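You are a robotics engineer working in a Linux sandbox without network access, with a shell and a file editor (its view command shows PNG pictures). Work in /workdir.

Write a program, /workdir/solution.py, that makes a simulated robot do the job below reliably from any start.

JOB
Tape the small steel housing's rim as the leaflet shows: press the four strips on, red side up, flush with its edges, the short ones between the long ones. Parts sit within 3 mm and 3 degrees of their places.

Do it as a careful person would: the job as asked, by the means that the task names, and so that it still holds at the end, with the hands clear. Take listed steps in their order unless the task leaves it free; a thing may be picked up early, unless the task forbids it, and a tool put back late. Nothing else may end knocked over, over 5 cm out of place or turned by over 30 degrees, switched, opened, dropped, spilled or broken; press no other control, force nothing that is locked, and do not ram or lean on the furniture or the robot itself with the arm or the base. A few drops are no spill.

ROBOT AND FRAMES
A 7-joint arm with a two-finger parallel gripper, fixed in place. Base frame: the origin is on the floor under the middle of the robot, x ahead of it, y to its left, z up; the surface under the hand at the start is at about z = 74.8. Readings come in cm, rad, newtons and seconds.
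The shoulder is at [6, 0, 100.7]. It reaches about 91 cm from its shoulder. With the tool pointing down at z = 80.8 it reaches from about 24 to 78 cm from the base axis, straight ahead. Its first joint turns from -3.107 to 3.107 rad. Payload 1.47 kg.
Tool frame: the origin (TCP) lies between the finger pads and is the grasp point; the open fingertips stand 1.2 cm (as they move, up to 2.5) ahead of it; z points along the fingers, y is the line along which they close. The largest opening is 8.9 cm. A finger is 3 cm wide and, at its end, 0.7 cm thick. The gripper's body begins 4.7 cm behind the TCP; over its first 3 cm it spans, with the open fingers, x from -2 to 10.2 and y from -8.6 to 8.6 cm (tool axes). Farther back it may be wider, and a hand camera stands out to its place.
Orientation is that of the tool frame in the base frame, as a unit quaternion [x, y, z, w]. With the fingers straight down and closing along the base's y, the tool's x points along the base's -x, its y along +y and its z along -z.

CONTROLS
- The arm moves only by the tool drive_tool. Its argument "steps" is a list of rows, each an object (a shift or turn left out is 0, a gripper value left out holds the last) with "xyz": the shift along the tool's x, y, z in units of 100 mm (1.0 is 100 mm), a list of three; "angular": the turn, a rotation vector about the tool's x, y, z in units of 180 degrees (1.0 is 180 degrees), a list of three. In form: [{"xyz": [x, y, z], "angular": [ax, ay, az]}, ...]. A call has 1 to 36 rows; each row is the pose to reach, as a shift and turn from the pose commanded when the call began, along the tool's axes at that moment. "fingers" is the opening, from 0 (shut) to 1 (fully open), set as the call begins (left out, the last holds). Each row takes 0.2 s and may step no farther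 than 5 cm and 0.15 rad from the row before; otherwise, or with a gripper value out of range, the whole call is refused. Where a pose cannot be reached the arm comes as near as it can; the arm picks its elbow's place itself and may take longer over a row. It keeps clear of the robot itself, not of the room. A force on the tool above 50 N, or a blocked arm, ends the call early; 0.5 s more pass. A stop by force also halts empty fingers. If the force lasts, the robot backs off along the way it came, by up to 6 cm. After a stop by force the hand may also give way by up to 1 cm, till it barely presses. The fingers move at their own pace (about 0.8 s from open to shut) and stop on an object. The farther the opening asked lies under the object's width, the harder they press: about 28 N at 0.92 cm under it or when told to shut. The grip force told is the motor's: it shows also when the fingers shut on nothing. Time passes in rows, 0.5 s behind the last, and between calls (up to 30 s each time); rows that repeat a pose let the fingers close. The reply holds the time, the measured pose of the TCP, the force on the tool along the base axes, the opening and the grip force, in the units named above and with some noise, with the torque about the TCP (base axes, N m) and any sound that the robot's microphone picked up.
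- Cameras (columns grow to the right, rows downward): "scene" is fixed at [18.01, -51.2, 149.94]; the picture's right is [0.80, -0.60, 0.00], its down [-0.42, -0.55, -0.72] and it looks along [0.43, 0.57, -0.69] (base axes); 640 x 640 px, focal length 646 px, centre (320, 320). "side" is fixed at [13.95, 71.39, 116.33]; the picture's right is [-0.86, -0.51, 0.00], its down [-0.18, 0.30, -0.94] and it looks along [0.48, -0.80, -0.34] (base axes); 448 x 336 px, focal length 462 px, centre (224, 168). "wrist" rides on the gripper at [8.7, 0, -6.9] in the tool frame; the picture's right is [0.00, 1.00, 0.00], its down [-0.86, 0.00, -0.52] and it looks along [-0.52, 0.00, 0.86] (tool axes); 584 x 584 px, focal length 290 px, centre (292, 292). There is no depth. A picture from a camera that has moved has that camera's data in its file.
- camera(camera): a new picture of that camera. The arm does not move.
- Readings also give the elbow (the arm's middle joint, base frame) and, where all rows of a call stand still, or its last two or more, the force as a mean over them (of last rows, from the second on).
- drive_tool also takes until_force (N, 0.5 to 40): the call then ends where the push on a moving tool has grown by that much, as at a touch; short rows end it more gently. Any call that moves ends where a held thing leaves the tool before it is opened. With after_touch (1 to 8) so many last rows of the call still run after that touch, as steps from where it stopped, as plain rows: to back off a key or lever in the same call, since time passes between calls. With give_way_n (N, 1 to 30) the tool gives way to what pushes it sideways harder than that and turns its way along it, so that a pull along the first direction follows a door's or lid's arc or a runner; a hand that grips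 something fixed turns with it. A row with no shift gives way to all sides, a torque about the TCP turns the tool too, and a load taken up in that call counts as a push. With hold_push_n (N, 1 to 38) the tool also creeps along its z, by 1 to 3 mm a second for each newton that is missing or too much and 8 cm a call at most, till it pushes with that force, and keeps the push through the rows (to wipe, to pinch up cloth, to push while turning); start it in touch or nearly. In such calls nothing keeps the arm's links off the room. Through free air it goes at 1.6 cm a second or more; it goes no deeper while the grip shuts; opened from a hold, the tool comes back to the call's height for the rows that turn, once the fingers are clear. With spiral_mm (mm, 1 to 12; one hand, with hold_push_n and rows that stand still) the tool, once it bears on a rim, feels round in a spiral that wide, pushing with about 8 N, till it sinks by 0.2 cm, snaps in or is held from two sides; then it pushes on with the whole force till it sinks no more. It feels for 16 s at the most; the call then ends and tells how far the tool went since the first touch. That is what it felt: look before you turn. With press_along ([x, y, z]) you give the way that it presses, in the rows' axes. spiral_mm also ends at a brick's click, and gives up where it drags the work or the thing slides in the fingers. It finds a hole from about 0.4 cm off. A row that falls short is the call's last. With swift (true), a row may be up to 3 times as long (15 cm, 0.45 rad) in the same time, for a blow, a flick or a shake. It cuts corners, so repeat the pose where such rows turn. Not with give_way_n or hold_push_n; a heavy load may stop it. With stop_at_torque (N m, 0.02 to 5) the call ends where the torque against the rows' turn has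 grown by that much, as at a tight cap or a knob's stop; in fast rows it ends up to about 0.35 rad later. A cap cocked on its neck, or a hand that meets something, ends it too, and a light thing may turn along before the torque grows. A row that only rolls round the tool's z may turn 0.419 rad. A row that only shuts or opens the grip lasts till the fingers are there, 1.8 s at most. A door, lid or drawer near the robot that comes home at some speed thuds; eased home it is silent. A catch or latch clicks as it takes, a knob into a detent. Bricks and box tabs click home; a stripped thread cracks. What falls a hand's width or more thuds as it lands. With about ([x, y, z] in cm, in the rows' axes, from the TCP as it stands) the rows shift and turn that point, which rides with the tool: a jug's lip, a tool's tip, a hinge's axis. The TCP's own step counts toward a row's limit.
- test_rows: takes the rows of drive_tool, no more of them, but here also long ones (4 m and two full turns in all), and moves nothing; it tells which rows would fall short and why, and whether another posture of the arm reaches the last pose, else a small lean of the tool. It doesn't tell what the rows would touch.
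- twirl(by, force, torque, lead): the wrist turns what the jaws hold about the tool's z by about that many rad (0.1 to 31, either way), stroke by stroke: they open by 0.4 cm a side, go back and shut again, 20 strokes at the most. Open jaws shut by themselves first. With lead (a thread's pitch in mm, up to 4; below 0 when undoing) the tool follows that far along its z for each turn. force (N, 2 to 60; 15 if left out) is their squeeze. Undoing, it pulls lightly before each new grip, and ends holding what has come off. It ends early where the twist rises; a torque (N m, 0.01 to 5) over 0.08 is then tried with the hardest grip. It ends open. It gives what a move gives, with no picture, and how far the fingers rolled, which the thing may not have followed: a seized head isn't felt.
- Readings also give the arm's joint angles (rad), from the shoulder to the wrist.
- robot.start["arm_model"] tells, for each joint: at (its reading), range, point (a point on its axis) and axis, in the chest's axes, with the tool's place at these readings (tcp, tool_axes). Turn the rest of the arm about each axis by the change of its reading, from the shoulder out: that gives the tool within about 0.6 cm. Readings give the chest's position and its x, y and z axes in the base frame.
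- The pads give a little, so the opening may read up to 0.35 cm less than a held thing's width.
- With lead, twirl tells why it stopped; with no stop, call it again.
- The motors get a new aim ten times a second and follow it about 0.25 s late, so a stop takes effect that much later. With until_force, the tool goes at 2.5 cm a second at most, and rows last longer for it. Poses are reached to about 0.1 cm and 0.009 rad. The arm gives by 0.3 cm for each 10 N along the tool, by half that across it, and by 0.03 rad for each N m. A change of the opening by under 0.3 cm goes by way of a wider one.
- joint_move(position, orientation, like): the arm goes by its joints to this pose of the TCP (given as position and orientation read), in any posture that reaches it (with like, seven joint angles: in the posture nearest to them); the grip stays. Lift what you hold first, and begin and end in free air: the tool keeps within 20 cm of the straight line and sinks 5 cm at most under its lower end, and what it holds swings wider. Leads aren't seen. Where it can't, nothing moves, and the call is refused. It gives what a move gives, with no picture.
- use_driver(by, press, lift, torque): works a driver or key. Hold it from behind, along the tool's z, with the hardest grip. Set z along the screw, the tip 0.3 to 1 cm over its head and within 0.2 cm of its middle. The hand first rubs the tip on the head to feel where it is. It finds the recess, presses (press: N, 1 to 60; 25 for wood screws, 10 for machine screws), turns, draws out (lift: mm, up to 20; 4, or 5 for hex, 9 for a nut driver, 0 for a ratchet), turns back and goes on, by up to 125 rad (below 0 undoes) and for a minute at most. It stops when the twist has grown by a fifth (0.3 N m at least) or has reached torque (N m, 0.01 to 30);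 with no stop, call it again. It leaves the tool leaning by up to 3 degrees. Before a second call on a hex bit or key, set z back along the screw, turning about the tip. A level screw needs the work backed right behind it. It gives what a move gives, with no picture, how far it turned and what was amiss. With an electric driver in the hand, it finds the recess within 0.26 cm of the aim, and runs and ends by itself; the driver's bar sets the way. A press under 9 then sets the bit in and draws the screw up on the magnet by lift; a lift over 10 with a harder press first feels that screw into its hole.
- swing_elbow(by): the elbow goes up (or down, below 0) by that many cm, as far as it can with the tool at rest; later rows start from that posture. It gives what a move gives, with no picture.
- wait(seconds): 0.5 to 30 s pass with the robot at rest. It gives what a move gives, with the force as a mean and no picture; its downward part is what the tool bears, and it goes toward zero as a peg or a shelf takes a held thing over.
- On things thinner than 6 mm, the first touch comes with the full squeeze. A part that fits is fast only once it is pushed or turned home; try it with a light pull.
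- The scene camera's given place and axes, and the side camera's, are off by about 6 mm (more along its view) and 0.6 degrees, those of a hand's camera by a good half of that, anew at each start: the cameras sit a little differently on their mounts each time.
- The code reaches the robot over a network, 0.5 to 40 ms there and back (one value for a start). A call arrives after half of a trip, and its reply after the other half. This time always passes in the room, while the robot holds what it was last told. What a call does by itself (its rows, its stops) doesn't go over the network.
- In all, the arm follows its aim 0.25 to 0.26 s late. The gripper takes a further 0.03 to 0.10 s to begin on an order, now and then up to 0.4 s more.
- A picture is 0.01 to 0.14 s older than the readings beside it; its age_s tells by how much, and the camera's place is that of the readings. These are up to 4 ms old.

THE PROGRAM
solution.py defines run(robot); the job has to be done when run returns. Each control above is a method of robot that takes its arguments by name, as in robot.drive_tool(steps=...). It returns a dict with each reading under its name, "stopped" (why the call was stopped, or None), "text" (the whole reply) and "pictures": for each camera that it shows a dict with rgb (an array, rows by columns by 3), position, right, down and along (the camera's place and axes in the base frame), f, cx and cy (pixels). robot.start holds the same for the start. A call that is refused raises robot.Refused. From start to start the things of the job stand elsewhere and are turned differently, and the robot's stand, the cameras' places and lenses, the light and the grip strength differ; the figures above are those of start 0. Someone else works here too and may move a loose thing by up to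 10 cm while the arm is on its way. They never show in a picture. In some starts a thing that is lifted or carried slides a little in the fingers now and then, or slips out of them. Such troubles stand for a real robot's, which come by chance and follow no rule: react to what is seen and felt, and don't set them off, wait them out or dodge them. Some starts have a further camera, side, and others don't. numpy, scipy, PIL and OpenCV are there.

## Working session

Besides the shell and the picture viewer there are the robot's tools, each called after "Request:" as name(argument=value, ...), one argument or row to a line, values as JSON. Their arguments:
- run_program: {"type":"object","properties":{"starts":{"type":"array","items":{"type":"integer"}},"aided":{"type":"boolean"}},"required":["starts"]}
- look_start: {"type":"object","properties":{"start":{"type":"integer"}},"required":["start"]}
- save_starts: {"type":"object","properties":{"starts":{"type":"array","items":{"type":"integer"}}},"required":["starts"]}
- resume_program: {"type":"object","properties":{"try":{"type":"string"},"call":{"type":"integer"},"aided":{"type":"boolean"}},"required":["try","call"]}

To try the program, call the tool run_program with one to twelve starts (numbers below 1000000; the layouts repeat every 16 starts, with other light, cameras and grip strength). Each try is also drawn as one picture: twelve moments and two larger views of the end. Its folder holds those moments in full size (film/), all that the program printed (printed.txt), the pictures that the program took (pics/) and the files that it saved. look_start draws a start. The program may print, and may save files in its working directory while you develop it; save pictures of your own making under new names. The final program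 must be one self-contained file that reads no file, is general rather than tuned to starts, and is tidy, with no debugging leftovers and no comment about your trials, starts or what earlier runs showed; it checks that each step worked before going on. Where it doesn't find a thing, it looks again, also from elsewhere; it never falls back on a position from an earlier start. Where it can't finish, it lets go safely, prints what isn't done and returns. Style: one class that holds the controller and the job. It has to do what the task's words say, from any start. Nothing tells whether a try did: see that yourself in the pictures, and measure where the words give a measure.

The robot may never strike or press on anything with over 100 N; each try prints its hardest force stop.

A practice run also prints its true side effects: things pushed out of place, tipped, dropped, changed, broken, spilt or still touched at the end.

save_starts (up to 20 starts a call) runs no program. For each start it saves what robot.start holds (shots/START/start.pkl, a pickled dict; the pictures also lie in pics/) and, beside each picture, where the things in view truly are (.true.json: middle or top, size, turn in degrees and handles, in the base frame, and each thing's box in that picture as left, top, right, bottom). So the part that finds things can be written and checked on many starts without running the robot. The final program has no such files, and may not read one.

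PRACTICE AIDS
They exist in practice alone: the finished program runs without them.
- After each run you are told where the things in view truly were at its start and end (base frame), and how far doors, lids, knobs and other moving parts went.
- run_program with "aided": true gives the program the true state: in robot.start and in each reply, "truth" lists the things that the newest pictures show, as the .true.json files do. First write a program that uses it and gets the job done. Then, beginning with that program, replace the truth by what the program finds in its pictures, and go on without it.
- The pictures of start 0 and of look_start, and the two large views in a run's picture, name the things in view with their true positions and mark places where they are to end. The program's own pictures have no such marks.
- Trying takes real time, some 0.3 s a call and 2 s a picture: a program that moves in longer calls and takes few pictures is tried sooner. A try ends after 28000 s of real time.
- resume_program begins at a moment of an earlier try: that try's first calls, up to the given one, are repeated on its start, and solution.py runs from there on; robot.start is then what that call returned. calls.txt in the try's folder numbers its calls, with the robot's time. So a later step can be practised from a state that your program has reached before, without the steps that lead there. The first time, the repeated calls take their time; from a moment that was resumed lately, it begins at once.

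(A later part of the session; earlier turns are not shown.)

```bash
cd /workdir; sed -n 420,800p dev/final.py
```

```text
        chord = side * (hold.points[-1] - hold.points[0])
        best = np.inf, None
        for heading in wrap(place.heading + np.array([0, np.pi])):
            for pitch in np.radians(np.arange(-40, 41, 5)):
                axes = upright(heading, pitch)
                forward = upright(heading)[:, 0]
                slope = np.arctan2(-(axes @ chord)[2], side * (axes @ chord) @ forward)
                lift = -self.corner(np.zeros(3), axes)[2]
                outlet = axes @ hold.points[end]
                bow = (lift + outlet[2] - THICK) * np.tan(max(slope, 0) / 2)
                position = place.centre + (hold.arcs[end] - outlet @ forward + side * bow) * forward + lift * UP
                cost = (abs(pitch) + 3 * max(0, slope - hold.droop, -slope - .05 * (hold.droop > 0))
                        + .2 * self.swing(axes) + 9 * (abs(heading - np.arctan2(position[1], position[0])) > 2.5))
                if cost < best[0] and self.reaches(position + 6 * UP, axes) and self.clearance(position, axes) > .5:
                    best = cost, (position, axes, side * forward)
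        if best[1] is None:
            raise LookupError('its place is out of reach')
        return best[1]

    def route(self, goal, place):
        """Waypoints that keep the strip off the housing's opening, each with whether the hand has turned by then."""
        here, there = self.local(self.position)[:2], self.local(goal)[:2]
        lane = -HALF[1] - 8
        detour = [((here[0], lane), False), ((there[0], lane), True)]
        if (abs(here) < HALF + 2).all():
            return []
        if place.length == LONG:
            line = here + np.linspace(0, .9, 30)[:, None] * (there - here)
            return detour if there[1] < 0 and (abs(line) < HALF - RIM + [0, .5]).all(axis=1).any() else []
        if here[1] > -HALF[1] and here[0] * np.sign(there[0]) > HALF[0]:
            return [((here[0], there[1]), False), (there, False)]
        if here[1] > HALF[1] and abs(here[0]) < HALF[0] + 2:
            return [((there[0], here[1]), True)]
        return detour

    # ---- Finding the housing

    def find_housing(self, height=None):
        """Spot the housing, feel its height, and fit it and the camera's mounting to pictures from all round."""
        for view in self.housing_views():
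            self.mount = np.zeros(6)
            spotted = self.spot_housing(view)
            if spotted is None:
                continue
            self.housing = spotted
            self.housing[3] -= np.pi * (self.local(SHOULDER)[1] > 0)
            across = self.facing(self.housing[3] + np.pi / 2, 0.)
            self.home(self.within_reach(np.r_[self.housing[:2], TABLE + 32], upright(across)), across)
            views = self.look(self.housing[:3], across, 26., [0.])
            closer = self.spot_housing(views[0])
            if closer is None:
                continue
            closer[3] -= np.pi * round((closer[3] - self.housing[3]) / np.pi)
            self.housing, match = self.fit_housing(views, closer, (1., .6, .3))
            if match < .6:
                continue
            centre, aside = self.housing[:3], 5 * upright(across)[:, 1]
            views += self.look(centre, across - np.pi / 2, 31., (-.3, .25))
            views += self.look(centre + aside, across - np.pi / 2, 17., [-.1])
            views += self.look(centre, across, 26., (-.35, .35))
            level = self.feel_rim(across) if height is None else height
            views += self.look(centre - aside, across + np.pi / 2, 17., [-.1])
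            views += self.look(centre, across + np.pi / 2, 31., (-.3, .25))
            self.housing, match = self.fit_housing(views, self.housing, (.9, .5, .25, .12, .1), level)
            if match > (.75 if height is None else .5) and level is not None:
                return self.mark_out()
        raise RuntimeError('the housing was not found')

    def housing_views(self):
        """The pictures of the start, then new ones from several places over the bench."""
        if self.housing is None:
            yield from (self.view(self.robot.start['pictures'][name]) for name in ('scene', 'wrist'))
        for position in ((52., 0.), (48., -22.), (48., 22.), (36., 0.)):
            self.home(np.r_[position, TABLE + 35], 0.)
            yield self.view(self.robot.camera(camera='scene')['pictures']['scene'])
            yield self.snap()

    def spot_housing(self, view):
        """Search one picture for a level frame of the rim's size; return its rough pose, or None."""
        cell, size, pad, level = .33, 300, 55, TABLE + 8
        image = cv2.GaussianBlur(cv2.cvtColor(view.rgb, cv2.COLOR_RGB2LAB).astype(np.float32), (0, 0), 1.2)
        scales = np.exp(np.arange(-.3, .3, .025))
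        scales = scales[abs((view.eye[2] - level) * (1 - 1 / scales)) < 6]
        best = 0, None
        for heading in np.radians(np.arange(0, 180, 4)):
            grid, plan = self.plan_view(view, image, np.array([55., 0., level]), heading, cell, size)
            lines = []
            for half, flat in zip(HALF, (plan, plan.transpose(1, 0, 2))):
                edge = np.linalg.norm(cv2.blur(np.nan_to_num(flat[2:] - flat[:-2]), (7, 1)), axis=2)
                edge = cv2.blur(edge / (edge + 8), (int(1.8 * (half - RIM) / cell) | 1, 1))
                lines.append(np.pad(edge, ((pad + 1, pad + 1), (0, 0))))
            for scale in scales:
                sides = []
                for axis in (0, 1):
                    for sign in (-1, 1):
                        outer, inner, between = (
                            lines[axis][pad + sign * round((HALF[1 - axis] - inset) * scale / cell):][:size]
                            for inset in (0, RIM, RIM / 2))
                        side = np.sqrt(abs(outer * inner)) - between
                        sides.append(side.T if axis else side)
                score = np.mean(sides, axis=0) + np.min(sides, axis=0)
                if score.max() > best[0]:
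                    row, column = np.unravel_index(score.argmax(), score.shape)
                    best = score.max(), np.r_[view.eye + (grid @ [column, row, 1] - view.eye) / scale, heading]
        return best[1] if best[0] > .7 else None

    def feel_rim(self, heading):
        """The height at which the fingertips meet the rim, or None."""
        self.fingers(.5)
        self.travel(self.world([0, RIM / 2 - HALF[1], TIP + 5]), upright(heading))
        self.travel(self.position - 3 * UP)
        touched = self.touch(-4 * UP, step=.15)
        height = self.position[2] - TIP
        self.travel(self.position + 4 * UP)
        self.fingers(OPEN)
        return height if touched else None

    def fit_housing(self, views, housing, reaches, height=None):
        """Refine the housing's pose and the camera's mounting; return the pose and how well the edges agree."""
        rim = self.rim_outline()
        for reach in reaches:
            edges = [self.trace(view, view.colour, self.placed(rim, housing), reach) for view in views]

            def misfit(values):
                points = self.placed(rim, values[:4])[0]
                return np.r_[self.errors(views, edges, points, reach, values[10], values[4:10]),
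                             values[4:] / [.3, .3, .6, .005, .005, .005, .3],
                             0 if height is None else 500 * (values[2] - height)]

            values = least_squares(misfit, np.r_[housing, self.mount, 0], x_scale='jac', max_nfev=20).x
            housing, self.mount = values[:4], values[4:10]
        return housing, self.agreement([self.trace(view, view.colour, self.placed(rim, housing), .1) for view in views])

    def track_housing(self, views, place):
        """Follow the housing's play in its fixture by the bare rim and the strips on it; False if it is lost."""
        rim = self.rim_outline()
        for other in self.taped + [place]:
            apart = abs((self.world(rim[0]) - other.centre) @ turn(other.heading * UP))[:, :2]
            rim = rim[:, (apart > [other.length / 2 + .6, 1.8]).any(axis=1)]
        marks = [(other.outline, [view.redness for view in views]) for other in self.taped if other.outline is not None]
        marks += [(rim, [view.colour for view in views])] * (rim.shape[1] > 0)
        for reach in (.5, .25, .12):
            edges = [[self.trace(view, image, self.placed(outline, self.housing), reach)
                      for view, image in zip(views, images)] for outline, images in marks]

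            def misfit(change):
                errors = [self.errors(views, traced, self.placed(outline, self.housing + change)[0], reach, 0)
                          for traced, (outline, _) in zip(edges, marks)]
                return np.concatenate(errors + [change / [.2, .2, 1e-4, .02]])

            self.housing = self.housing + least_squares(misfit, np.zeros(4), x_scale='jac', max_nfev=12).x
        self.mark_out()
        return all(self.agreement(sum(edges, []), way) > .3 for way in upright(self.housing[3]).T[:2])

    def mark_out(self):
        for place in self.places:
            place.centre, place.heading = self.world([*place.spot, 0]), self.housing[3] + place.angle

    @staticmethod
    def rim_outline():
        """Points on the rim's outer and inner edges, with their tangents and outward directions."""
        rows = []
        for half, side in ((HALF, 1), (HALF - RIM, -1)):
            for axis in (0, 1):
                tangent, outward = np.eye(3)[axis], np.eye(3)[1 - axis]
                rows += [(run * tangent + sign * half[1 - axis] * outward, tangent, side * sign * outward)
                         for sign in (-1, 1) for run in np.linspace(.6 - half[axis], half[axis] - .6, 24)]
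        return np.array(rows).transpose(1, 0, 2)

    @staticmethod
    def placed(outline, housing):
        points, tangents, outward = outline @ turn(housing[3] * UP).T
        return points + housing[:3], tangents, outward

    def local(self, points):
        return (points - self.housing[:3]) @ turn(self.housing[3] * UP)

    def world(self, points):
        return self.housing[:3] + np.asarray(points, float) @ turn(self.housing[3] * UP).T

    def ground(self, points):
        """The height of what stands under the points: bench, fixture, housing, or the leaflet behind it."""
        local = self.local(points)
        beyond = (abs(local[..., :2]) - HALF).max(axis=-1)
        height = np.select([beyond < -RIM - .3, beyond < .3, beyond < 2.8], [1.4 - DEPTH, .2, 1.2 - DEPTH], self.floor)
        leaflet = np.where(abs(local[..., 0]) < 34, 1.4 * (local[..., 1] - HALF[1] - 4.5), 0) - DEPTH
        return self.housing[2] + np.maximum(height, leaflet)

    def hidden(self, view, points):
        """Which of the points the housing hides from the camera."""
        eye, points = self.local(self.camera(view)[0]), self.local(points)
        way = (eye - points) * (np.maximum(-points[:, 2], 0) / (eye[2] - points[:, 2]))[:, None]
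        over = [(abs(points + share * way)[:, :2] < HALF + .1).all(axis=1) for share in np.linspace(0, 1, 8)]
        through = (abs(points + way)[:, :2] < HALF - RIM - .1).all(axis=1)
        return (points[:, 2] < -.4) & np.any(over, axis=0) & ~(over[0] & through)

    # ---- Finding strips. A strip's shape is its middle, heading and roll, followed by the slope of each link.

    def find_strip(self, length):
        """Look from one station after another, and closer at anything doubtful, for a loose strip of this length."""
        doubted, fallback = [], None
        for spot, heading, height in self.stations(length):
            for _ in range(3):
                views = self.look(spot, self.facing(heading), height)
                strips = [strip for strip in self.find_red(views, spot)
                          if (strip.length == length if strip.sure else not self.among(strip, doubted, 1.))]
                strips = strips or self.find_fallen(views, spot, length)
                if not strips:
                    break
                strips.sort(key=lambda strip: (self.among(strip, self.racked[length], 1.5), not strip.sure,
                                               np.hypot(*strip.shape[:2])))
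                strip = strips[0]
                if strip.sure:
                    return self.remember(strip, strips)
                doubted.append(strip)
                if strip.length == length and strip.share > .6 and any(strip.ends):
                    fallback = strip
                spot, heading, height = self.station(strip, length)
            if fallback is not None:
                return self.remember(fallback, [fallback])
        raise LookupError('it is nowhere to be seen')

    def stations(self, length):
        """Spot, heading and height to look from: where such strips were seen or lost, then all round the housing."""
        while self.hints[length]:
            yield self.hints[length].pop()
        side = -1 if length == LONG else 1
        spots = [self.world([side * x, y, -4])
                 for x, y in ((27, 2), (-27, 2), (0, -18), (0, 0), (25, -20), (-25, -20))]
        for heading, height in ((self.housing[3], 33.), (self.housing[3] + np.pi / 2, 27.)):
            yield from ((spot, heading, height) for spot in spots)

    def station(self, strip, length):
        nodes = self.chain(strip)[0]
        chord = nodes[-1] - nodes[0]
        return nodes.mean(axis=0), np.arctan2(chord[1], chord[0]), 12 + .8 * length

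    def remember(self, strip, strips):
        """Note where to look for this strip, and for the others that were seen with it."""
        strips = [other for other in strips if other.length == strip.length]
        if not self.racked[strip.length]:
            self.racked[strip.length] = strips
            self.hints[strip.length] += [self.station(other, strip.length) for other in strips
                                         if not self.among(other, [strip], 1.5)]
        self.hints[strip.length].append(self.station(strip, strip.length))
        return strip

    @staticmethod
    def among(strip, others, distance):
        return any(np.linalg.norm(other.shape[:3] - strip.shape[:3]) < distance for other in others)

    def find_red(self, views, spot):
        """The strips round the spot that show their red side."""
        for view in views:
            self.mark_red(view)
        points, weights = self.red_points(views, spot)
        strips = []
        for _ in range(6):
            if len(points) < 30:
                break
            run = self.densest_run(points, weights)
            if run.sum() > 20:
                guesses = self.guesses(views, points[run], weights[run])
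                strips += self.best_of([self.fit_strip(views, guess) for guess in guesses])
            points, weights = points[~run], weights[~run]
        return strips

    def mark_red(self, view):
        """Add each pixel's redness and its depth inside a red patch; -1 marks glare, fingers and finished strips."""
        red, green, blue = view.colour.transpose(2, 0, 1)
        mask = red - np.maximum(green, blue) > .3 * (red + 20)
        glare = ~mask & (red > green - 12) & (red > (np.percentile(red[mask], 60) if mask.any() else 255))
        blind = cv2.morphologyEx(glare.astype(np.uint8), cv2.MORPH_OPEN, np.ones((5, 5)))
        blind[int(self.finger_row(view)):] = 1
        for place in self.taped:
            box = np.array([(-1, -1, 1), (1, -1, 1), (1, 1, 1), (-1, 1, 1)]) * [place.length / 2 + .3, 1.25, THICK]
            corners = self.project(view, place.centre + box @ turn(place.heading * UP).T)
            cv2.fillConvexPoly(blind, np.round(corners).astype(np.int32), 1)
        mask = cv2.morphologyEx((mask | (blind > 0)).astype(np.uint8), cv2.MORPH_CLOSE, np.ones((5, 5)))
        view.redness = red - green
        view.core = np.where(blind, -1, cv2.distanceTransform(mask, cv2.DIST_L2, 3))

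    def core_at(self, view, points):
        return map_coordinates(view.core, self.project(view, points)[:, ::-1].T, order=0, cval=-1.)

    def red_depth(self, views, points):
        """How far inside a red patch each point lies in each view; NaN where that view cannot tell."""
        depths = []
        for view in views:
            eye, axes = self.camera(view)
            depth = self.core_at(view, points) * abs((points - eye) @ axes[:, 2]) / view.focal
            depths.append(np.where((depth < 0) | self.hidden(view, points), np.nan, depth))
        return np.array(depths)

    def red_points(self, views, spot):
        """Points in the room that are red from every side, weighted by how central they are."""
        levels = self.housing[2] + np.arange(-DEPTH - 1.5, 4.5, .3)
        grid = np.arange(-24, 24.1, .4)
        points = np.stack(np.meshgrid(grid + spot[0], grid + spot[1], levels), axis=-1).reshape(-1, 3)
        points = points[(self.local(points)[:, 1] < HALF[1] + 6) | (np.hypot(*points.T[:2]) < 74)]
        points = points[sum(self.core_at(view, points) > 1 for view in views) >= 2]
        depths = self.red_depth(views, points)
        depth = np.nan_to_num(depths, nan=9).min(axis=0)
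        keep = (depth > .35) & (np.isfinite(depths).sum(axis=0) >= 2)
        return points[keep], np.minimum(depth[keep], 1) ** 3

    @staticmethod
    def densest_run(points, weights):
        """Which points make up the densest unbroken band, seen from above."""
        best = 0, None
        for heading in np.radians(np.arange(0, 180, 3)):
            plan = points @ turn(heading * UP)
            cells = ((plan - plan.min(axis=0))[:, :2] / [1, .4]).astype(int)
            density = np.zeros(cells.max(axis=0) + 1)
            np.add.at(density, tuple(cells.T), weights)
            density = cv2.blur(np.sqrt(density), (3, 13), borderType=cv2.BORDER_CONSTANT)
            if density.max() > best[0]:
                best = density.max(), cells - np.unravel_index(density.argmax(), density.shape)
        cells = best[1]
        band = abs(cells[:, 1]) <= 3
        filled = np.unique(cells[band, 0])
        runs = np.split(filled, np.flatnonzero(np.diff(filled) > 4) + 1)
        return band & np.isin(cells[:, 0], min(runs, key=lambda run: abs(run).min()))

    def guesses(self, views, points, weights):
        """Rough strips of either length along a band of red points."""
        flat = np.r_[np.linalg.eigh(np.cov(points[:, :2].T, aweights=weights))[1][:, -1], 0]
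        axis = np.linalg.eigh(np.cov(points.T, aweights=weights ** 2))[1][:, -1]
        bins = np.floor(points @ axis * np.sign(axis @ flat) / 1.5)
        slices = [bins == k for k in np.unique(bins)]
        slices = [part for part in slices if weights[part].sum() > .25 * weights.sum() / len(slices)]
        if len(slices) < 3:
            return []
        spine = np.array([np.average(points[part], axis=0, weights=weights[part] ** 2) for part in slices])
        spine[1:-1] = (spine[:-2] + 2 * spine[1:-1] + spine[2:]) / 4
        outs = spine[[0, -1]] - spine[[2, -3]]
        outs *= 20 / np.linalg.norm(outs, axis=1, keepdims=True)
        spine = np.vstack([spine[0] + outs[0], spine, spine[-1] + outs[1]])
        arc = np.r_[0, np.cumsum(np.linalg.norm(np.diff(spine, axis=0), axis=1))]
        spine = np.column_stack([np.interp(np.arange(0, arc[-1], .1), arc, spine[:, k]) for k in range(3)])
        votes = np.nansum(np.sign(self.red_depth(views, spine) - .02), axis=0) / len(views)
        votes -= .02 * (spine[:, 2] < self.housing[2] - DEPTH - 1)
        windows = [(np.convolve(votes, np.ones(round(length * 10)), 'valid'), length) for length in (LONG, SHORT)]
        strips = []
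        for sums, length in windows:
            if sums.max() > .6 * max(sums.max() for sums, _ in windows):
                nodes = spine[(sums.argmax() + np.linspace(0, length * 10 - 1, LINKS[length] + 1)).astype(int)]
                links = np.diff(nodes, axis=0)
                strips.append(SimpleNamespace(length=length, shape=np.r_[
                    nodes[len(links) // 2:][:2].mean(axis=0), np.arctan2(flat[1], flat[0]), 0,
                    np.arctan2(links[:, 2], links @ flat)]))
        return strips

    def find_fallen(self, views, spot, length):
        """The strips round the spot that stand on edge or lie red side down on the bench."""
        strips = []
        for bar in self.bars(views, spot, length):
            fits = [self.fit_strip(views, guess, contrast=5.)
                    for guess in (self.straight(length, bar.shape[:3], bar.shape[3]), bar)]
            strips += self.best_of([fit for fit in fits if fit.face[2] < .4
                                    and self.local(self.chain(fit)[0])[:, 2].max() < 2.5 - DEPTH])
        return strips

    def bars(self, views, spot, length):
        """Straight or bowed lines of this length that stand out from the bench, as rough strips on edge."""
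        cell, centre = .25, np.r_[spot[:2], self.housing[2] - DEPTH + .6]
        across, along = cell * np.mgrid[-20:21, -60:61]
        weights = np.select([abs(along) < length / 2, abs(along) < length / 2 + 3], [1., -1.]) * cell / length / 3
        links = (np.arange(LINKS[length]) + .5) / LINKS[length] - .5
        peaks, bars = [], []
        for heading in np.radians(np.arange(0, 180, 3)):
            ridge = 0
            for view in views:
                redness = view.redness[:int(self.finger_row(view))]
                grid, plan = self.plan_view(view, redness, centre, heading, cell, 220)
                crest = cv2.dilate(plan, np.ones((3, 1))) - np.maximum(np.roll(plan, 6, 0), np.roll(plan, -6, 0))
                ridge += np.clip(np.nan_to_num(crest) / 15, 0, 1) / len(views)
            for bend in np.linspace(-.9, .9, 7):
                score = cv2.filter2D(ridge, -1, weights * (abs(across - bend * along ** 2 / length / 2) < 1.5 * cell))
                for _ in range(3):
                    row, column = np.unravel_index(score.argmax(), score.shape)
```

```bash
cd /workdir; sed -n 800,1160p dev/final.py; cat dev/spy.py
```

```text
                    row, column = np.unravel_index(score.argmax(), score.shape)
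                    shape = np.r_[grid @ [column, row, 1], heading, np.pi / 2, -bend * links]
                    peaks.append((score[row, column], SimpleNamespace(length=length, shape=shape)))
                    score[max(0, row - 8):row + 9] = 0
        for score, bar in sorted(peaks, key=lambda peak: -peak[0]):
            if score > .4 and not self.among(bar, bars, length / 3):
                bars.append(bar)
        return bars[:4]

    def fit_strip(self, views, strip, reaches=(.9, .6, .3, .15), contrast=10.):
        """Fit a strip's shape to its edges. match is the share of the visible edge that agrees, share of all of it."""
        def traced(reach):
            outline = self.strip_outline(strip)
            edges = [self.trace(view, view.redness, outline, reach) for view in views]
            for view, edge in zip(views, edges):
                edge.seen &= ~self.hidden(view, outline[0]) & (self.core_at(view, outline[0] - .5 * outline[2]) >= 0)
                edge.found &= edge.seen & (edge.strength > contrast)
                edge.seen &= edge.found | (self.core_at(view, outline[0] + .3 * outline[2]) >= 0)
            return edges

        for reach in reaches:
            edges, before = traced(reach), strip.shape

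            def misfit(values):
                points = self.strip_outline(SimpleNamespace(length=strip.length, shape=values[:-1]))[0]
                return np.r_[self.errors(views, edges, points, reach, values[-1]), values[-1] / .3,
                             2.5 * np.sin(2 * values[4]), 2 * np.diff(values[5:-1]), .5 * (values[:-1] - before)]

            shape = least_squares(misfit, np.r_[before, 0], x_scale='jac', max_nfev=12).x[:-1]
            strip = SimpleNamespace(length=strip.length, shape=shape)
        edges = traced(.1)
        good = np.array([edge.found & (abs(edge.shift) < 1.5) for edge in edges])
        seen = np.array([edge.seen for edge in edges])
        ends = [(good[:, end::2].sum(), seen[:, end::2].sum()) for end in (-6, -5)]
        strip.match = min([good.sum() / max(seen.sum(), 1)] + [(hit + 2) / (count + 2) + .3 for hit, count in ends])
        strip.share = np.mean(good.sum(axis=0) >= min(2, len(views)))
        strip.ends = [hit > 1 for hit, _ in ends]
        strip.sure = all(strip.ends) and min(strip.share, strip.match) > .85
        strip.face = self.red_face(views, strip)
        return strip

    @staticmethod
    def best_of(fits):
        fits = [fit for fit in fits if fit.match > .75 and fit.share > .45]
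        return sorted(fits, key=lambda fit: -fit.match - .3 * fit.share)[:1]

    def red_face(self, views, strip):
        """The way in which the strip's red side faces."""
        nodes, links, side = self.chain(strip)
        normal = np.cross(links.mean(axis=0), side)
        normal /= np.linalg.norm(normal)
        facing = np.array([normal @ (view.eye - strip.shape[:3]) for view in views])
        sign = np.sign(facing[abs(facing).argmax()])
        redness = [np.median(map_coordinates(view.redness, self.project(view, nodes[1:-1])[:, ::-1].T, order=1))
                   for view, seen in zip(views, sign * facing) if seen > .6 * abs(facing).max()]
        return sign * normal * (1 if max(redness) > 35 else -1)

    @staticmethod
    def straight(length, middle, heading):
        return SimpleNamespace(length=length, shape=np.r_[middle, heading, np.zeros(LINKS[length] + 1)])

    @staticmethod
    def chain(strip):
        """The ends of a strip's links, their directions, and the direction across the strip."""
        heading, roll, slopes = strip.shape[3], strip.shape[4], strip.shape[5:]
        axes = turn(heading * UP) @ turn([roll, 0, 0])
        links = np.cos(slopes)[:, None] * axes[:, 0] + np.sin(slopes)[:, None] * axes[:, 2]
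        nodes = np.vstack([np.zeros(3), np.cumsum(links, axis=0)]) * strip.length / len(links)
        return nodes - nodes[len(links) // 2:][:2].mean(axis=0) + strip.shape[:3], links, axes[:, 1]

    def spine(self, strip):
        """Distances along a strip from its middle, a millimetre apart, and the points there."""
        nodes = self.chain(strip)[0]
        arcs = np.arange(-strip.length / 2, strip.length / 2 + .01, .1)
        knots = np.linspace(-strip.length / 2, strip.length / 2, len(nodes))
        return arcs, np.column_stack([np.interp(arcs, knots, nodes[:, k]) for k in range(3)])

    def strip_outline(self, strip):
        """Points on a strip's long edges and, last, three on either end, with tangents and outward directions."""
        nodes, links, side = self.chain(strip)
        spine = np.concatenate([nodes[:-1] + share * np.diff(nodes, axis=0) for share in (.15, .38, .62, .85)])
        tips = np.concatenate([nodes[[0, -1]] + share * WIDE * side for share in (-.25, 0, .25)])
        points = np.vstack([spine + side * WIDE / 2, spine - side * WIDE / 2, tips])
        tangents = np.vstack([np.tile(links, (8, 1)), np.tile(side, (6, 1))])
        outward = np.vstack([np.repeat([side, -side], len(spine), axis=0), np.tile([-links[0], links[-1]], (3, 1))])
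        return np.array([points, tangents, outward])

    # ---- Pictures

    def look(self, target, heading, height, asides=(-.3, 0., .3)):
        """Pictures of the target from this high above it, each from a share of that height to one side."""
        height = max(height, self.housing[2] + 17 - target[2])
        outward = np.sign(upright(heading)[:, 1] @ (target - SHOULDER))
        for shift in (0, .1, .2, .3, .4):
            poses = [self.viewpoint(target, heading, height, (aside - shift * outward) * height,
                                    (-.28, .28, -.15, .15, 0) if 0 < k < len(asides) - 1 else (0, .15, -.15, .3, -.3))
                     for k, aside in enumerate(asides)]
            if all(self.reaches(*pose) for pose in poses):
                break
        self.rise()
        if np.linalg.norm(poses[-1][0] - self.position) < np.linalg.norm(poses[0][0] - self.position):
            poses.reverse()
        views = []
        for position, axes in poses:
            if self.move(self.within_reach(position, axes), axes) and np.linalg.norm(self.reply['force']) > 8:
                raise RuntimeError('the hand met something on its way')
            views.append(self.snap())
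        return views

    def viewpoint(self, target, heading, height, aside, pitches):
        """The first pose, by order of the pitches, that is free and within reach and has the target in view."""
        level = upright(heading)
        eye = height * (UP + .21 * level[:, 0]) + aside * level[:, 1]
        poses = []
        for pitch in pitches:
            for roll in (0, -.2, .2, -.4, .4):
                axes = level @ turn([0, pitch, 0]) @ turn([roll, 0, 0])
                if abs(np.arctan2(aside, height) - roll) < .55:
                    poses.append((target + turn(pitch * level[:, 1]) @ eye - axes @ self.lens, axes))
        return next((pose for pose in poses if self.reaches(*pose) and self.clearance(*pose) > 3), poses[0])

    def snap(self):
        """A picture of the hand camera, placed by the tool's measured pose."""
        view = self.view(self.robot.camera(camera='wrist')['pictures']['wrist'])
        view.eye, view.axes = self.position + self.axes @ self.lens, self.axes @ self.lens_axes
        return view

    def view(self, picture):
        return SimpleNamespace(
            rgb=picture['rgb'], colour=cv2.GaussianBlur(picture['rgb'].astype(np.float32), (0, 0), .7),
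            eye=np.array(picture['position'], float), focal=picture['f'],
            axes=np.column_stack([picture['right'], picture['down'], picture['along']]),
            centre=np.array([picture['cx'], picture['cy']]) - .5, tool=(self.position, self.axes))

    def camera(self, view, mount=None):
        """The camera's place and axes, corrected for how it sits on its mount."""
        mount = self.mount if mount is None else mount
        return view.eye + view.axes @ mount[:3], view.axes @ turn(mount[3:])

    def project(self, view, points, mount=None):
        eye, axes = self.camera(view, mount)
        local = (points - eye) @ axes
        return view.centre + view.focal * local[..., :2] / np.maximum(local[..., 2:], .1)

    def finger_row(self, view):
        """The picture's row from which on the fingers may be in the way."""
        position, axes = view.tool
        return self.project(view, position + axes @ [PAD + .5, 0., TIP])[1]

    def plan_view(self, view, image, centre, heading, cell, size):
        """The level plane round the centre as seen from above, and the matrix from its cells to the room."""
        eye, axes = self.camera(view)
        lens = np.array([[view.focal, 0, view.centre[0]], [0, view.focal, view.centre[1]], [0, 0, 1]]) @ axes.T
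        steps = cell * turn(heading * UP)[:, :2]
        grid = np.c_[steps, centre - steps @ [size / 2, size / 2]]
        return grid, cv2.warpPerspective(image, lens @ (grid - np.outer(eye, [0, 0, 1])), (size, size),
                                         flags=cv2.INTER_LINEAR | cv2.WARP_INVERSE_MAP, borderValue=(np.nan,) * 3)

    def trace(self, view, image, outline, reach):
        """For each point of an outline, the edge in the image that lies within reach of it, to a part of a pixel."""
        points, tangents, outward = outline
        at = self.project(view, points)
        along = self.project(view, points + .05 * tangents) - at
        along /= np.linalg.norm(along, axis=1, keepdims=True) + 1e-9
        normal = along[:, ::-1] * [1, -1]
        spread = np.sum((self.project(view, points + .05 * outward) - at) * normal, axis=1) / .05
        normal *= np.sign(spread)[:, None]
        limit = np.maximum(reach * abs(spread), 2.)
        offsets = np.arange(-np.ceil(min(limit.max(), 30)) - 1.5, np.ceil(min(limit.max(), 30)) + 2, .5)
        grid = (at[:, None, None] + offsets[:, None, None] * normal[:, None, None]
                + np.arange(-2, 3)[:, None] * along[:, None, None])
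        profile = cv2.remap(image, grid.reshape(len(at), -1, 2).astype(np.float32), None, cv2.INTER_CUBIC,
                            borderMode=cv2.BORDER_REPLICATE)
        profile = profile.reshape(len(at), len(offsets), 5, -1).mean(axis=2)
        fall = profile[:, :-2] - profile[:, 2:]
        fall = fall[..., 0] if image.ndim == 2 else np.linalg.norm(fall, axis=2)
        offsets = offsets[2:-2]
        before, here, after = fall[:, :-2], fall[:, 1:-1], fall[:, 2:]
        peaks = (here >= before) & (here > after) & (here > 4) & (abs(offsets) <= limit[:, None])
        merit = peaks * np.sqrt(abs(here)) * (1 - .6 * (offsets / limit[:, None]) ** 2)
        pick = np.arange(len(at)), merit.argmax(axis=1)
        bend = np.minimum((before - 2 * here + after)[pick], -1e-6)
        shift = offsets[pick[1]] + .25 * (before - after)[pick] / bend
        seen = (at > 4).all(axis=1) & (at[:, 0] < image.shape[1] - 4) & (at[:, 1] < self.finger_row(view))
        return SimpleNamespace(pixel=at + shift[:, None] * normal, normal=normal, shift=shift, seen=seen,
                               found=seen & peaks[pick], strength=here[pick], tangents=tangents)

    def errors(self, views, edges, points, reach, bloom, mount=None):
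        """Pixels from the points to their traced edges, less the bloom of a bright face, with outliers damped."""
        errors = np.concatenate([np.sum((self.project(view, points, mount) - edge.pixel) * edge.normal, 1)[edge.found]
                                 for view, edge in zip(views, edges)]) + bloom
        scale = .3 + 3 * reach
        return np.sign(errors) * scale * np.sqrt(np.log1p((errors / scale) ** 2))

    @staticmethod
    def agreement(edges, way=None):
        """The share of an outline's visible points that lie on an edge; with a way, only where it runs that way."""
        seen = [edge.seen & (way is None or abs(edge.tangents @ way) > .7) for edge in edges]
        agree = sum(np.sum(part & edge.found & (abs(edge.shift) < 1.2)) for part, edge in zip(seen, edges))
        return agree / max(1, sum(part.sum() for part in seen))

    # ---- The arm

    def command(self, tool, **arguments):
        try:
            self.note(tool(**arguments))
        except self.robot.Refused as refusal:
            raise RuntimeError(f'a move was refused ({refusal})') from refusal
        return self.reply['stopped']

    def note(self, reply):
        self.reply, self.before = reply, self.position
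        self.position = np.array(reply['position'], float)
        self.axes = Rotation.from_quat(reply['orientation']).as_matrix()

    def follow(self, poses, **options):
        """Drive through poses given in the base frame; return why the call was stopped, if it was."""
        rows = [{'xyz': (self.axes.T @ (position - self.position) / 10).tolist(),
                 'angular': (Rotation.from_matrix(self.axes.T @ axes).as_rotvec() / np.pi).tolist()}
                for position, axes in poses]
        return self.command(self.robot.drive_tool, steps=rows, **options)

    def move(self, position, axes=None, step=3., **options):
        """Drive straight to a pose, turning the way that keeps the wrist within its range."""
        axes = self.axes if axes is None else axes
        while True:
            swing = self.heading(axes) - self.heading(self.axes)
            tilt = Rotation.from_matrix((turn(swing * UP) @ self.axes).T @ axes).as_rotvec()
            way = position - self.position
            count = 1 + int(max(np.linalg.norm(way) / step, (abs(swing) + np.linalg.norm(tilt)) / .12))
            poses = [(self.position + share * way, turn(share * swing * UP) @ self.axes @ turn(share * tilt))
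                     for share in np.arange(1, min(count, 35) + 1) / count]
            stopped = self.follow(poses + poses[-1:], **options)
            if stopped or count <= 35 or np.linalg.norm(self.position - poses[-1][0]) > 1:
                return stopped

    def travel(self, position, axes=None, step=3.):
        """Move through free air, and check that the hand arrived with whatever it carries."""
        axes = self.axes if axes is None else axes
        for _ in range(3):
            stopped = self.move(position, axes, step)
            if self.carrying and not self.holding():
                raise RuntimeError('the strip slipped out of the fingers')
            if np.linalg.norm(self.reply['force']) > 12:
                raise RuntimeError('the hand met something on its way')
            if np.linalg.norm(self.position - position) < 1:
                return
            if stopped and 'left the tool' not in stopped:
                break
        raise RuntimeError('the hand did not get to where it was sent')

    def settle(self, position, axes, slack=.06):
        """Correct the pose until it is within the slack."""
        for _ in range(8):
            error = abs(self.axes.T @ (position - self.position)) / [1.3, 1, 2]
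            twist = abs(Rotation.from_matrix(self.axes.T @ axes).as_rotvec()) / [2, 3, 1]
            if error.max() < slack and twist.max() < slack / 18:
                return
            self.travel(position, axes)

    def approach(self, hover, axes, up=UP):
        """Go to a pose from above, clear of the housing."""
        self.rise()
        above = hover + max(0, self.housing[2] + 3 - self.corner(hover, axes)[2]) * up
        self.travel(self.within_reach(above, axes), axes)
        self.travel(hover, axes, step=2.)
        self.settle(hover, axes, slack=.15)

    def rise(self, height=4.):
        """Lift the fingertips to at least this height over the rim."""
        gap = self.housing[2] + height - self.corner(self.position, self.axes)[2]
        if gap > .5:
            self.travel(self.position + min(gap, 6) * UP, step=1.5)
        if gap > 6.5:
            self.travel(self.within_reach(self.position + (gap - 6) * UP, self.axes), step=1.5)

    def touch(self, way, step=.1):
        """Feel along a shift; True once a second, short push confirms a touch."""
        start = self.position
        for _ in range(3):
            if not self.move(start + way, step=step, until_force=3.):
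                return False
            if self.move(self.position + way * .3 / np.linalg.norm(way), step=.1, until_force=3.):
                return True
        return True

    def home(self, position, heading):
        """Go to an upright pose high over the bench, with the elbow up and the wrist mid-range."""
        bearing = np.arctan2(position[1], position[0])
        try:
            self.command(self.robot.joint_move, position=position.tolist(),
                         orientation=Rotation.from_matrix(upright(heading)).as_quat().tolist(),
                         like=[bearing, .2, 0., 1.8, 0., 1.2, bearing - heading])
        except RuntimeError:
            self.travel(position, upright(heading))

    def fingers(self, width):
        self.command(self.robot.drive_tool, steps=[{}] * 3, fingers=width / SPAN)

    def shut(self, width, **options):
        self.command(self.robot.drive_tool, steps=[{}] * 4, fingers=width / SPAN, **options)
        return self.holding()

    def holding(self):
        return self.reply['gripper_force'] > 2 and self.reply['width'] > WIDE - .35

    def release(self):
        self.carrying = False
        self.fingers(OPEN + .4)
        self.move(self.position + 3 * UP, step=1.)
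        self.fingers(OPEN)

    def facing(self, heading, near=None):
        """The heading or its opposite, whichever is the shorter turn and within the wrist's range."""
        near = self.heading(self.axes) if near is None else near
        bearing = np.arctan2(self.housing[1], self.housing[0])
        return min(wrap(heading + np.array([0, np.pi])),
                   key=lambda option: abs(option - near) + 9 * (abs(option - bearing) > 2.2))

    def swing(self, axes):
        """How far the wrist has to turn to get to these axes."""
        return abs(self.heading(axes) - self.heading(self.axes))

    @staticmethod
    def heading(axes):
        return np.arctan2(axes[0, 1], -axes[1, 1])

    @staticmethod
    def corner(position, axes):
        """The middle between the fingertips' lowest corners."""
        return position + axes @ [-PAD * np.sign(axes[2, 0]), 0., TIP]

    def clearance(self, position, axes, part=HAND):
        points = position + part @ axes.T
        return np.min(points[:, 2] - self.ground(points))

    @staticmethod
    def reaches(position, axes):
        """Whether the arm's links are long enough for the pose, and it is not too near the base."""
        wrist = position - 24.7 * axes[:, 2] - SHOULDER
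        along = wrist @ axes[:, 2]
        across = np.linalg.norm(wrist - along * axes[:, 2])
        return np.hypot(across - 7.6, along) < 63.7 and np.hypot(*position[:2]) > 27

    def within_reach(self, position, axes):
        """The position, drawn in toward the robot as far as it takes to reach it."""
        inward = (SHOULDER - position) * [1, 1, 0]
        for share in np.arange(0, .4, .01):
            if self.reaches(position + share * inward, axes):
                return position + share * inward
        return position


def run(robot):
    Taper(robot).run()


import pickle, time, builtins
LIMIT=750
def print(*a): builtins.print(*a); log('      >>',*a)
def log(*a): builtins.print(*a,file=open('log.txt','a'))
np.set_printoptions(precision=2,suppress=True,linewidth=200)
class Spy:
    def __init__(s,r): s.r=r; s.Refused=r.Refused; s.start=r.start; s.truth=r.start.get('truth'); s.t=0; s.n=0
    def __getattr__(s,n):
        f=getattr(s.r,n)
        def g(**k):
            d=f(**k); s.n+=1; s.t=d.get('time_s',s.t)
            if n=='camera': s.truth=d.get('truth')
            open('replies.txt','a').write(f'--- {s.n} {n} {str(k)[:150]}\n'+d['text']+'\n')
            if 'out of reach' in d['text']: log('   !! reach',s.n,d['position'])
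            if s.n>LIMIT: raise SystemError('dev limit')
            if d.get('stopped') and 'as much as was asked' not in d['stopped'] and 'row 2: the held' not in d['stopped']: log('   !!',s.n,s.t,d['stopped'][:70],d['position'])
            return d
        return g
class Dev(Taper):
    def say(s,*a): log(f'[{s.robot.n} {s.robot.t:.0f}s]',*a)
    def true(s,key,near):
        ts=[t for t in s.robot.truth or [] if key in t['name']]
        return min(ts,key=lambda t:np.linalg.norm(np.array(t['centre'][:2])-near[:2])) if ts else None
    def inhand(s,tag):
        if s.robot.truth is None: return
        s.snap(); t=s.true('strip',s.position)
        if t: s.say('  hand',tag,'rel',np.array(t['centre'])-s.position+[0,0,TIP],t['yaw'],t['tilt'],np.array(t['foot_top_z'])-s.position[2]+TIP,s.reply['width'],s.reply['gripper_force'])
    def find_housing(s,*a):
        Taper.find_housing(s,*a); s.say('housing',s.housing[:3],np.degrees(s.housing[3]).round(2),s.mount[:3])
    def look(s,*a,**k):
        v=Taper.look(s,*a,**k); s.lastviews=v; return v
    def find_red(s,views,spot):
        S=Taper.find_red(s,views,spot)
        s.dump('f',views,spot)
        s.say('find at',s.local(spot),[(x.length,round(float(x.match),2),round(float(x.share),2)) for x in S]); return S
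    def dump(s,tag,views,spot):
        pickle.dump(dict(views=[{k:v for k,v in vars(v).items() if k not in('core','redness','colour')} for v in views],spot=spot,housing=s.housing,mount=s.mount,lens=(s.lens,s.lens_axes),taped=[vars(p) for p in s.taped],truth=s.robot.truth),open(f'{tag}_{s.robot.n:03d}.pkl','wb'))
    def find_strip(s,length):
        x=Taper.find_strip(s,length); s.say('strip',s.local(x.shape[:3]),np.degrees(x.shape[3:]).round(0)); return x
    def pick(s,strip):
        h=Taper.pick(s,strip)
        if h is None: return
        s.say('picked arcs',h.arcs[[0,-1]],'depth',TIP-h.points[[0,-1],2],'head',np.degrees(s.heading(s.axes)).round(0),s.reply['width'],s.reply['gripper_force']); return h
    def settle(s,p,R,slack=.06):
        n=s.robot.n; Taper.settle(s,p,R,slack)
        if slack<.1: s.say('  settled',s.robot.n-n,s.position-p,np.degrees(Rotation.from_matrix(s.axes@R.T).as_rotvec())); s.inhand('low')
    def follow(s,poses,**k):
        return Taper.follow(s,poses,**k)
    def let_go(s):
        if s.carrying:
            s.say('DROP at',s.local(s.position),'holding',s.holding()); s.robot.camera(camera='scene')
            for t in s.robot.truth or []:
                if 'strip' in t['name'] and np.linalg.norm(np.array(t['centre'])[:2]-s.position[:2])<16: s.say('    ',t['name'][:5],s.local(np.array(t['centre'])),t['yaw'],t['tilt'],t['foot_top_z'])
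        Taper.let_go(s)
    def rel(s,place):
        t=s.true('strip',place.centre); h=s.true('housing',place.centre)
        if t and h: return (np.array(t['centre'])-h['centre']-(place.centre-s.housing[:3]))[:2],t['yaw'],t['foot_top_z'],h['centre'][:2]
    def fit_strip(s,*a,**k):
        s.fit=Taper.fit_strip(s,*a,**k); return s.fit
    def inspect(s,place):
        r=Taper.inspect(s,place); s.dump('i',s.lastviews,place.centre); s.seen=((s.chain(s.fit)[0]-place.centre)@turn(place.heading*UP),s.fit.match); n=s.seen[0]; R=turn(place.heading*UP); e=R@np.r_[(n[0,0]+n[-1,0])/2,n[:,1].mean(),0]
        s.say('INSPECT',place.name,np.round(r,2),'H',s.housing[:2],np.degrees(s.housing[3]).round(2),'seen',e[:2],'yaw',np.degrees((n[-1,1]-n[0,1])/place.length).round(1),'top',n[:,2].max().round(2),'m',round(s.seen[1],2),'true',s.rel(place)); return r
    def shut(s,*a,**k):
        r=Taper.shut(s,*a,**k)
        if k: s.say('  nip',r,s.reply['width'],s.local(s.corner(s.position,s.axes)),s.reply['force'])
        return r
    def topple(s,strip):
        s.say('  nip: topple',strip.face); Taper.topple(s,strip); s.inhand('toppled')
    def turn_over(s,strip):
        s.say('  nip: turn over',strip.face); Taper.turn_over(s,strip); s.inhand('turned')
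    def peel(s,strip):
        s.say('  peel'); return Taper.peel(s,strip)
def run(robot):
    h=Dev(Spy(robot)); h.run()
    if h.robot.truth:
        h.look(h.housing[:3],0,26,[0.])
        for p in h.taped: h.say('END',p.name,h.rel(p))
def resumed(robot,f,cls=None):
    r=Spy(robot); r.start=dict(r.start,pictures=dict(wrist=dict(rgb=np.zeros((4,4,3)),position=[0,0,0],right=[1,0,0],down=[0,1,0],along=[0,0,1],f=1,cx=0,cy=0)))
    h=(cls or Dev)(r); d=pickle.load(open('/workdir/runs/'+f,'rb')); h.lens,h.lens_axes=d.get('lens',(np.array([8.67,0,-6.94]),turn(np.radians([-24.39,-24.42,87.59])))); h.housing=d['housing']; h.mount=d['mount']; h.mark_out(); h.taped=h.places[:len(d['taped'])]
    for p,q in zip(h.taped,d['taped']): p.outline=q.get('outline')
    h.spot=d['spot']; return h
def fresh(robot,cls=None):
    r=Spy(robot); a=robot.camera(camera='scene'); b=robot.camera(camera='wrist')
    r.start=dict(robot.wait(seconds=.5),pictures=dict(scene=a['pictures']['scene'],wrist=b['pictures']['wrist']))
    h=(cls or Dev)(r); h.fingers(OPEN); h.find_housing(); return h
```

```bash
cd /workdir; cat dev/x9.py; echo ------; cat dev/x11.py; echo -----; cat dev/sum.py; cat dev/rep.py; cat dev/mont.py; ls runs | tail -30
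```

```text
LIMIT=1500
class W(Dev):
    def now(s):
        s.robot.camera(camera='scene'); return s.true('long',s.spot)
    def ease(s,path,way,n=8,limit=1.):
        F=[]
        for k in range(1,len(path),n):
            rows=[(p,s.R0) for p in path[k:k+n]]
            s.follow(rows+rows[-1:]*3)
            for _ in range(1):
                if not s.holding(): s.say('    F',*F); raise RuntimeError('slipped')
                f=np.array(s.reply.get('mean force',s.reply['force'])); f=np.hypot(f@way,f[2]); F.append(round(float(f),1))
                if f<limit: break
        if len(F)>4: s.say('    F',*F)
    def trial(s,tilt=0,slack=SLACK,wait=0,dz=.06,push=0,hover=None,anchor=0):
        t=s.now(); s.spot=np.array(t['centre']); full=t['foot_top_z'][1]<75.2
        if full:
            strip=s.straight(LONG,np.r_[t['centre'][:2],74.17],np.radians(t['yaw'])); strip.face=UP; s.floor=.05-DEPTH
            if anchor:
                _,A,fw=s.plan_nip(strip); A=upright(s.heading(A)); spot=strip.shape[:3]+10.2*fw+TIP*UP
                s.fingers(.5); s.approach(spot+1.2*UP,A); s.move(spot+.1*UP,A,step=.4)
                s.command(s.robot.drive_tool,steps=[{}]*4,hold_push_n=anchor,give_way_n=2.); s.travel(s.position+1.6*UP); s.fingers(OPEN)
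            axes, forward, corner = s.take_end(strip)
            start, nip = (s.position, s.axes), s.corner(s.position, s.axes); s.R0=axes
            steps = s.arch_steps(LONG); steps[-1]=slack,.25+2.6*np.sin(max(0,tilt)),tilt
            run, height, _ = steps[0]
            shares = np.linspace(0, 1, int(height / dz))[:, None]
            s.ease(s.position + shares * (height * UP + run * np.sin(np.pi / 2 * shares) * forward),forward)
            s.follow([s.bent(start, nip + STUB * forward, forward, *(before + (after - before) * k / count))
                         for before, after, count in zip(steps, steps[1:], (6, 3, 6)) for k in range(1, count + 1)])
            s.keep=start,nip,forward
        else:
            start,nip,forward=s.keep
            if not s.nip(start[0]+slack*forward,s.R0): raise RuntimeError('no catch')
            s.carrying=True
            s.ease(s.position+np.linspace(0,1,17)[:,None]*(1.2*UP),forward)
            s.move(*s.bent(start, nip + STUB * forward, forward,slack,.25+2.6*np.sin(max(0,tilt)),tilt),step=.4)
        if not s.holding(): raise RuntimeError('lost in arch')
        if hover is None: s.touch(-1.5 * UP)
        else: s.move(*s.bent(start, nip + STUB * forward, forward,slack,hover,tilt),step=.2)
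        if push: s.command(s.robot.drive_tool,steps=[{}]*int(5*wait),hold_push_n=push)
        elif wait: s.command(s.robot.wait,seconds=wait)
        a=s.now(); info=s.local(s.corner(s.position,s.axes))[2].round(2),s.reply['width'],s.reply['force'][2]
        s.release(); b=s.now()
        s.say('RESULT',('OK  ' if b['foot_top_z'][1]>75.2 else 'flat') if a['foot_top_z'][1]>75.2 else 'noarch',tilt,hover,anchor,'full' if full else 'part',*info,a['foot_top_z'][1],b['foot_top_z'][1],'shift',*[round((np.array(x['centre'])-t['centre'])@forward,1) for x in (a,b)])
def run(robot):
    h=W(Spy(robot)); h.fingers(OPEN); h.find_housing(); h.spot=h.world([-12,-18,-8])
    h.pick(h.find_strip(LONG)); h.rise(14)
    h.travel(h.world([-12,-18,14+TIP]),upright(h.heading(h.axes)))
    h.travel(h.world([-12,-18,-8+TIP+.3])); h.release()
    rng=np.random.default_rng(int(abs(h.mount[0])*1e5))
    for k in range(ROUNDS):
      for i in rng.permutation(len(VARS)):
        try: h.trial(**VARS[i])
        except RuntimeError as e: h.say('RESULT ERR',e); h.let_go()
------

LIMIT=1500
class W(Dev):
    def now(s):
        s.robot.camera(camera='scene'); return s.true('long',s.spot)
    def probe(s,tag):
        F=[]
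        for k in range(6):
            s.command(s.robot.drive_tool,steps=[{'xyz':(s.axes.T@(.008*UP)).tolist()}]*4)
            F.append(s.reply['mean force'][2])
        s.say('PROBE',tag,np.round(F,1),s.local(s.corner(s.position,s.axes))[2].round(2),s.reply['width'])
        s.move(s.position+.5*UP,step=.1)
def run(robot):
    s=resumed(robot,'072_start102/s_053.pkl',W)
    t=s.now(); strip=s.straight(LONG,np.r_[t['centre'][:2],74.17],np.radians(t['yaw'])); strip.face=UP; s.floor=.05-DEPTH
    axes, forward, corner = s.take_end(strip)
    p0=s.position
    s.probe('virgin')
    for wait,push in [(0,0),(3,0),(15,0),(2,5),(2,15),(15,0),(0,0),(2,15),(3,0),(2,5)]:
        s.move(p0+.3*UP,axes,step=.2); s.touch(-.8*UP)
        if push:
            s.command(s.robot.drive_tool,steps=[{}]*int(5*wait),hold_push_n=push)
            for _ in range(8):
                if s.reply.get('mean force',s.reply['force'])[2]<2.5: break
                s.command(s.robot.drive_tool,steps=[{'xyz':(s.axes.T@(.008*UP)).tolist()}]*4)
        elif wait: s.command(s.robot.wait,seconds=wait)
        s.probe((wait,push))
-----
import sys,re,glob
for r in sys.argv[1:]:
    L=open(r+'/log.txt').read().split('\n'); print('==',r,L[0][-60:])
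    seen={}
    for l in L:
        l=l.replace('array','').replace(' strip','')
        if 'INSPECT' in l:
            m=re.search(r'INSPECT (\w+ \w+) \[(.*?)\].*seen (\[.*?\]) yaw (\S+).* m (\S+)',l); seen.setdefault(m[1],[]).append(' '.join(f'{m[2].split()[0]}{m[3]}y{m[4]}'.split())+('' if float(m[5])>.9 else ' m'+m[5]))
        elif 'END' in l:
            m=re.search(r'END (\w+ \w+) \(\((\[.*?\])\), (\S+), (\[.*?\])',l)
            print('  ',m[1],'true',m[2],m[3],m[4],'| seen',*seen.get(m[1],[]),sep=' ') if m else print(l)
        elif 'DROP' in l or '>> ' in l and 'slipped' not in l or '!!' in l and 'left the tool' not in l or 'nip' in l or re.search(r'\]      (long|short)',l): print(' '.join(l.split())[:120])
    print('  ',L[-2][:12])
import sys,re
t=open(sys.argv[1]+'/replies.txt').read().split('--- ')[1:]
for b in t:
    n=int(b.split()[0])
    if int(sys.argv[2])<=n<=int(sys.argv[3]):
        g=lambda k:(re.search(r'^'+k+r': (.*)$',b,re.M) or [0,''])[1]
        st=[l for l in b.split('\n')[1:] if l and not re.match(r'(time_s|position|orientation|force|moment|width|gripper_force|joint|elbow|chest|stops so|taken)',l)]
        print(n,b.split()[1][:6],g('time_s'),g('position'),'F',g('force'),'w',g('width'),g('gripper_force'),' '.join(st)[:110])
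import sys,cv2,numpy as np
# usage: mont.py out cols size files...
out,cols,size=sys.argv[1],int(sys.argv[2]),int(sys.argv[3]); ims=[]
for f in sys.argv[4:]:
    crop=None
    if '@' in f: f,c=f.split('@'); crop=list(map(int,c.split(',')))
    im=cv2.imread(f)
    if crop: im=im[crop[1]:crop[3],crop[0]:crop[2]]
    k=size/max(im.shape[:2]); im=cv2.resize(im,None,fx=k,fy=k,interpolation=cv2.INTER_CUBIC if k>1 else cv2.INTER_AREA)
    ims.append((im,f.split('/')[-1]))
Hh=max(i.shape[0] for i,_ in ims); W=max(i.shape[1] for i,_ in ims); o=[]
for im,n in ims:
    c=np.zeros((Hh,W,3),np.uint8); c[:im.shape[0],:im.shape[1]]=im; cv2.putText(c,n,(3,14),0,0.45,(0,255,255),1); o.append(c)
while len(o)%cols: o.append(np.zeros_like(o[0]))
cv2.imwrite(out,np.vstack([np.hstack(o[i:i+cols]) for i in range(0,len(o),cols)]))
068_start105
068_start106
068_start107
068_start108
068_start109
068_start110
068_start111
068_start112
068_start113
068_start114
068_start115
069_start104
070_start104
071_start102
072_start102
073_start102
074_start102
075_start102
076_start102
076_start106
076_start107
077_start102
077_start106
077_start107
077_start109
078_start102
078_start106
078_start107
078_start109
079_start102
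```

```bash
cd /workdir; for f in runs/079*/log.txt; do echo $f; cat $f | cut -c1-220 | head -80; done
```

```text
runs/079_start102/log.txt
[6 94s]   nip True 1.9 [-19.37 -17.9   -8.16] [1.0, 0.5, 0.8]
[12 102s] PROBE virgin [-1.  -1.  -1.1 -1.2 -1.  -0.2] -7.63 1.9
[22 116s] PROBE (0, 0) [-1.2 -0.2 -1.4 -1.  -1.5  0. ] -7.73 1.9
[33 134s] PROBE (3, 0) [-1.   0.  -1.2 -1.1 -0.9 -1.3] -7.64 1.9
[44 163s] PROBE (15, 0) [-0.2 -0.3 -0.2  0.3  0.1  0.1] -7.64 1.9
[56 181s] PROBE (2, 5) [ 1.2 -0.5 -1.3 -0.7  0.  -0.1] -7.7 1.9
[72 204s] PROBE (2, 15) [ 0.7 -0.7 -0.9 -0.9 -1.7 -1. ] -7.75 1.9
[83 233s] PROBE (15, 0) [-1.2 -0.9 -0.8 -0.8 -1.6 -0.4] -7.69 1.9
[93 247s] PROBE (0, 0) [ 0.  -0.2 -0.1 -0.4 -0.1  0. ] -7.63 1.9
[109 270s] PROBE (2, 15) [ 2.7  0.1 -1.2 -0.8 -1.1 -1.1] -7.81 1.9
[120 287s] PROBE (3, 0) [-0.3 -0.1  0.1  0.  -0.1 -0.1] -7.56 1.9
[133 306s] PROBE (2, 5) [-1.2 -1.  -1.  -1.1 -1.1 -1.1] -7.63 1.9
```

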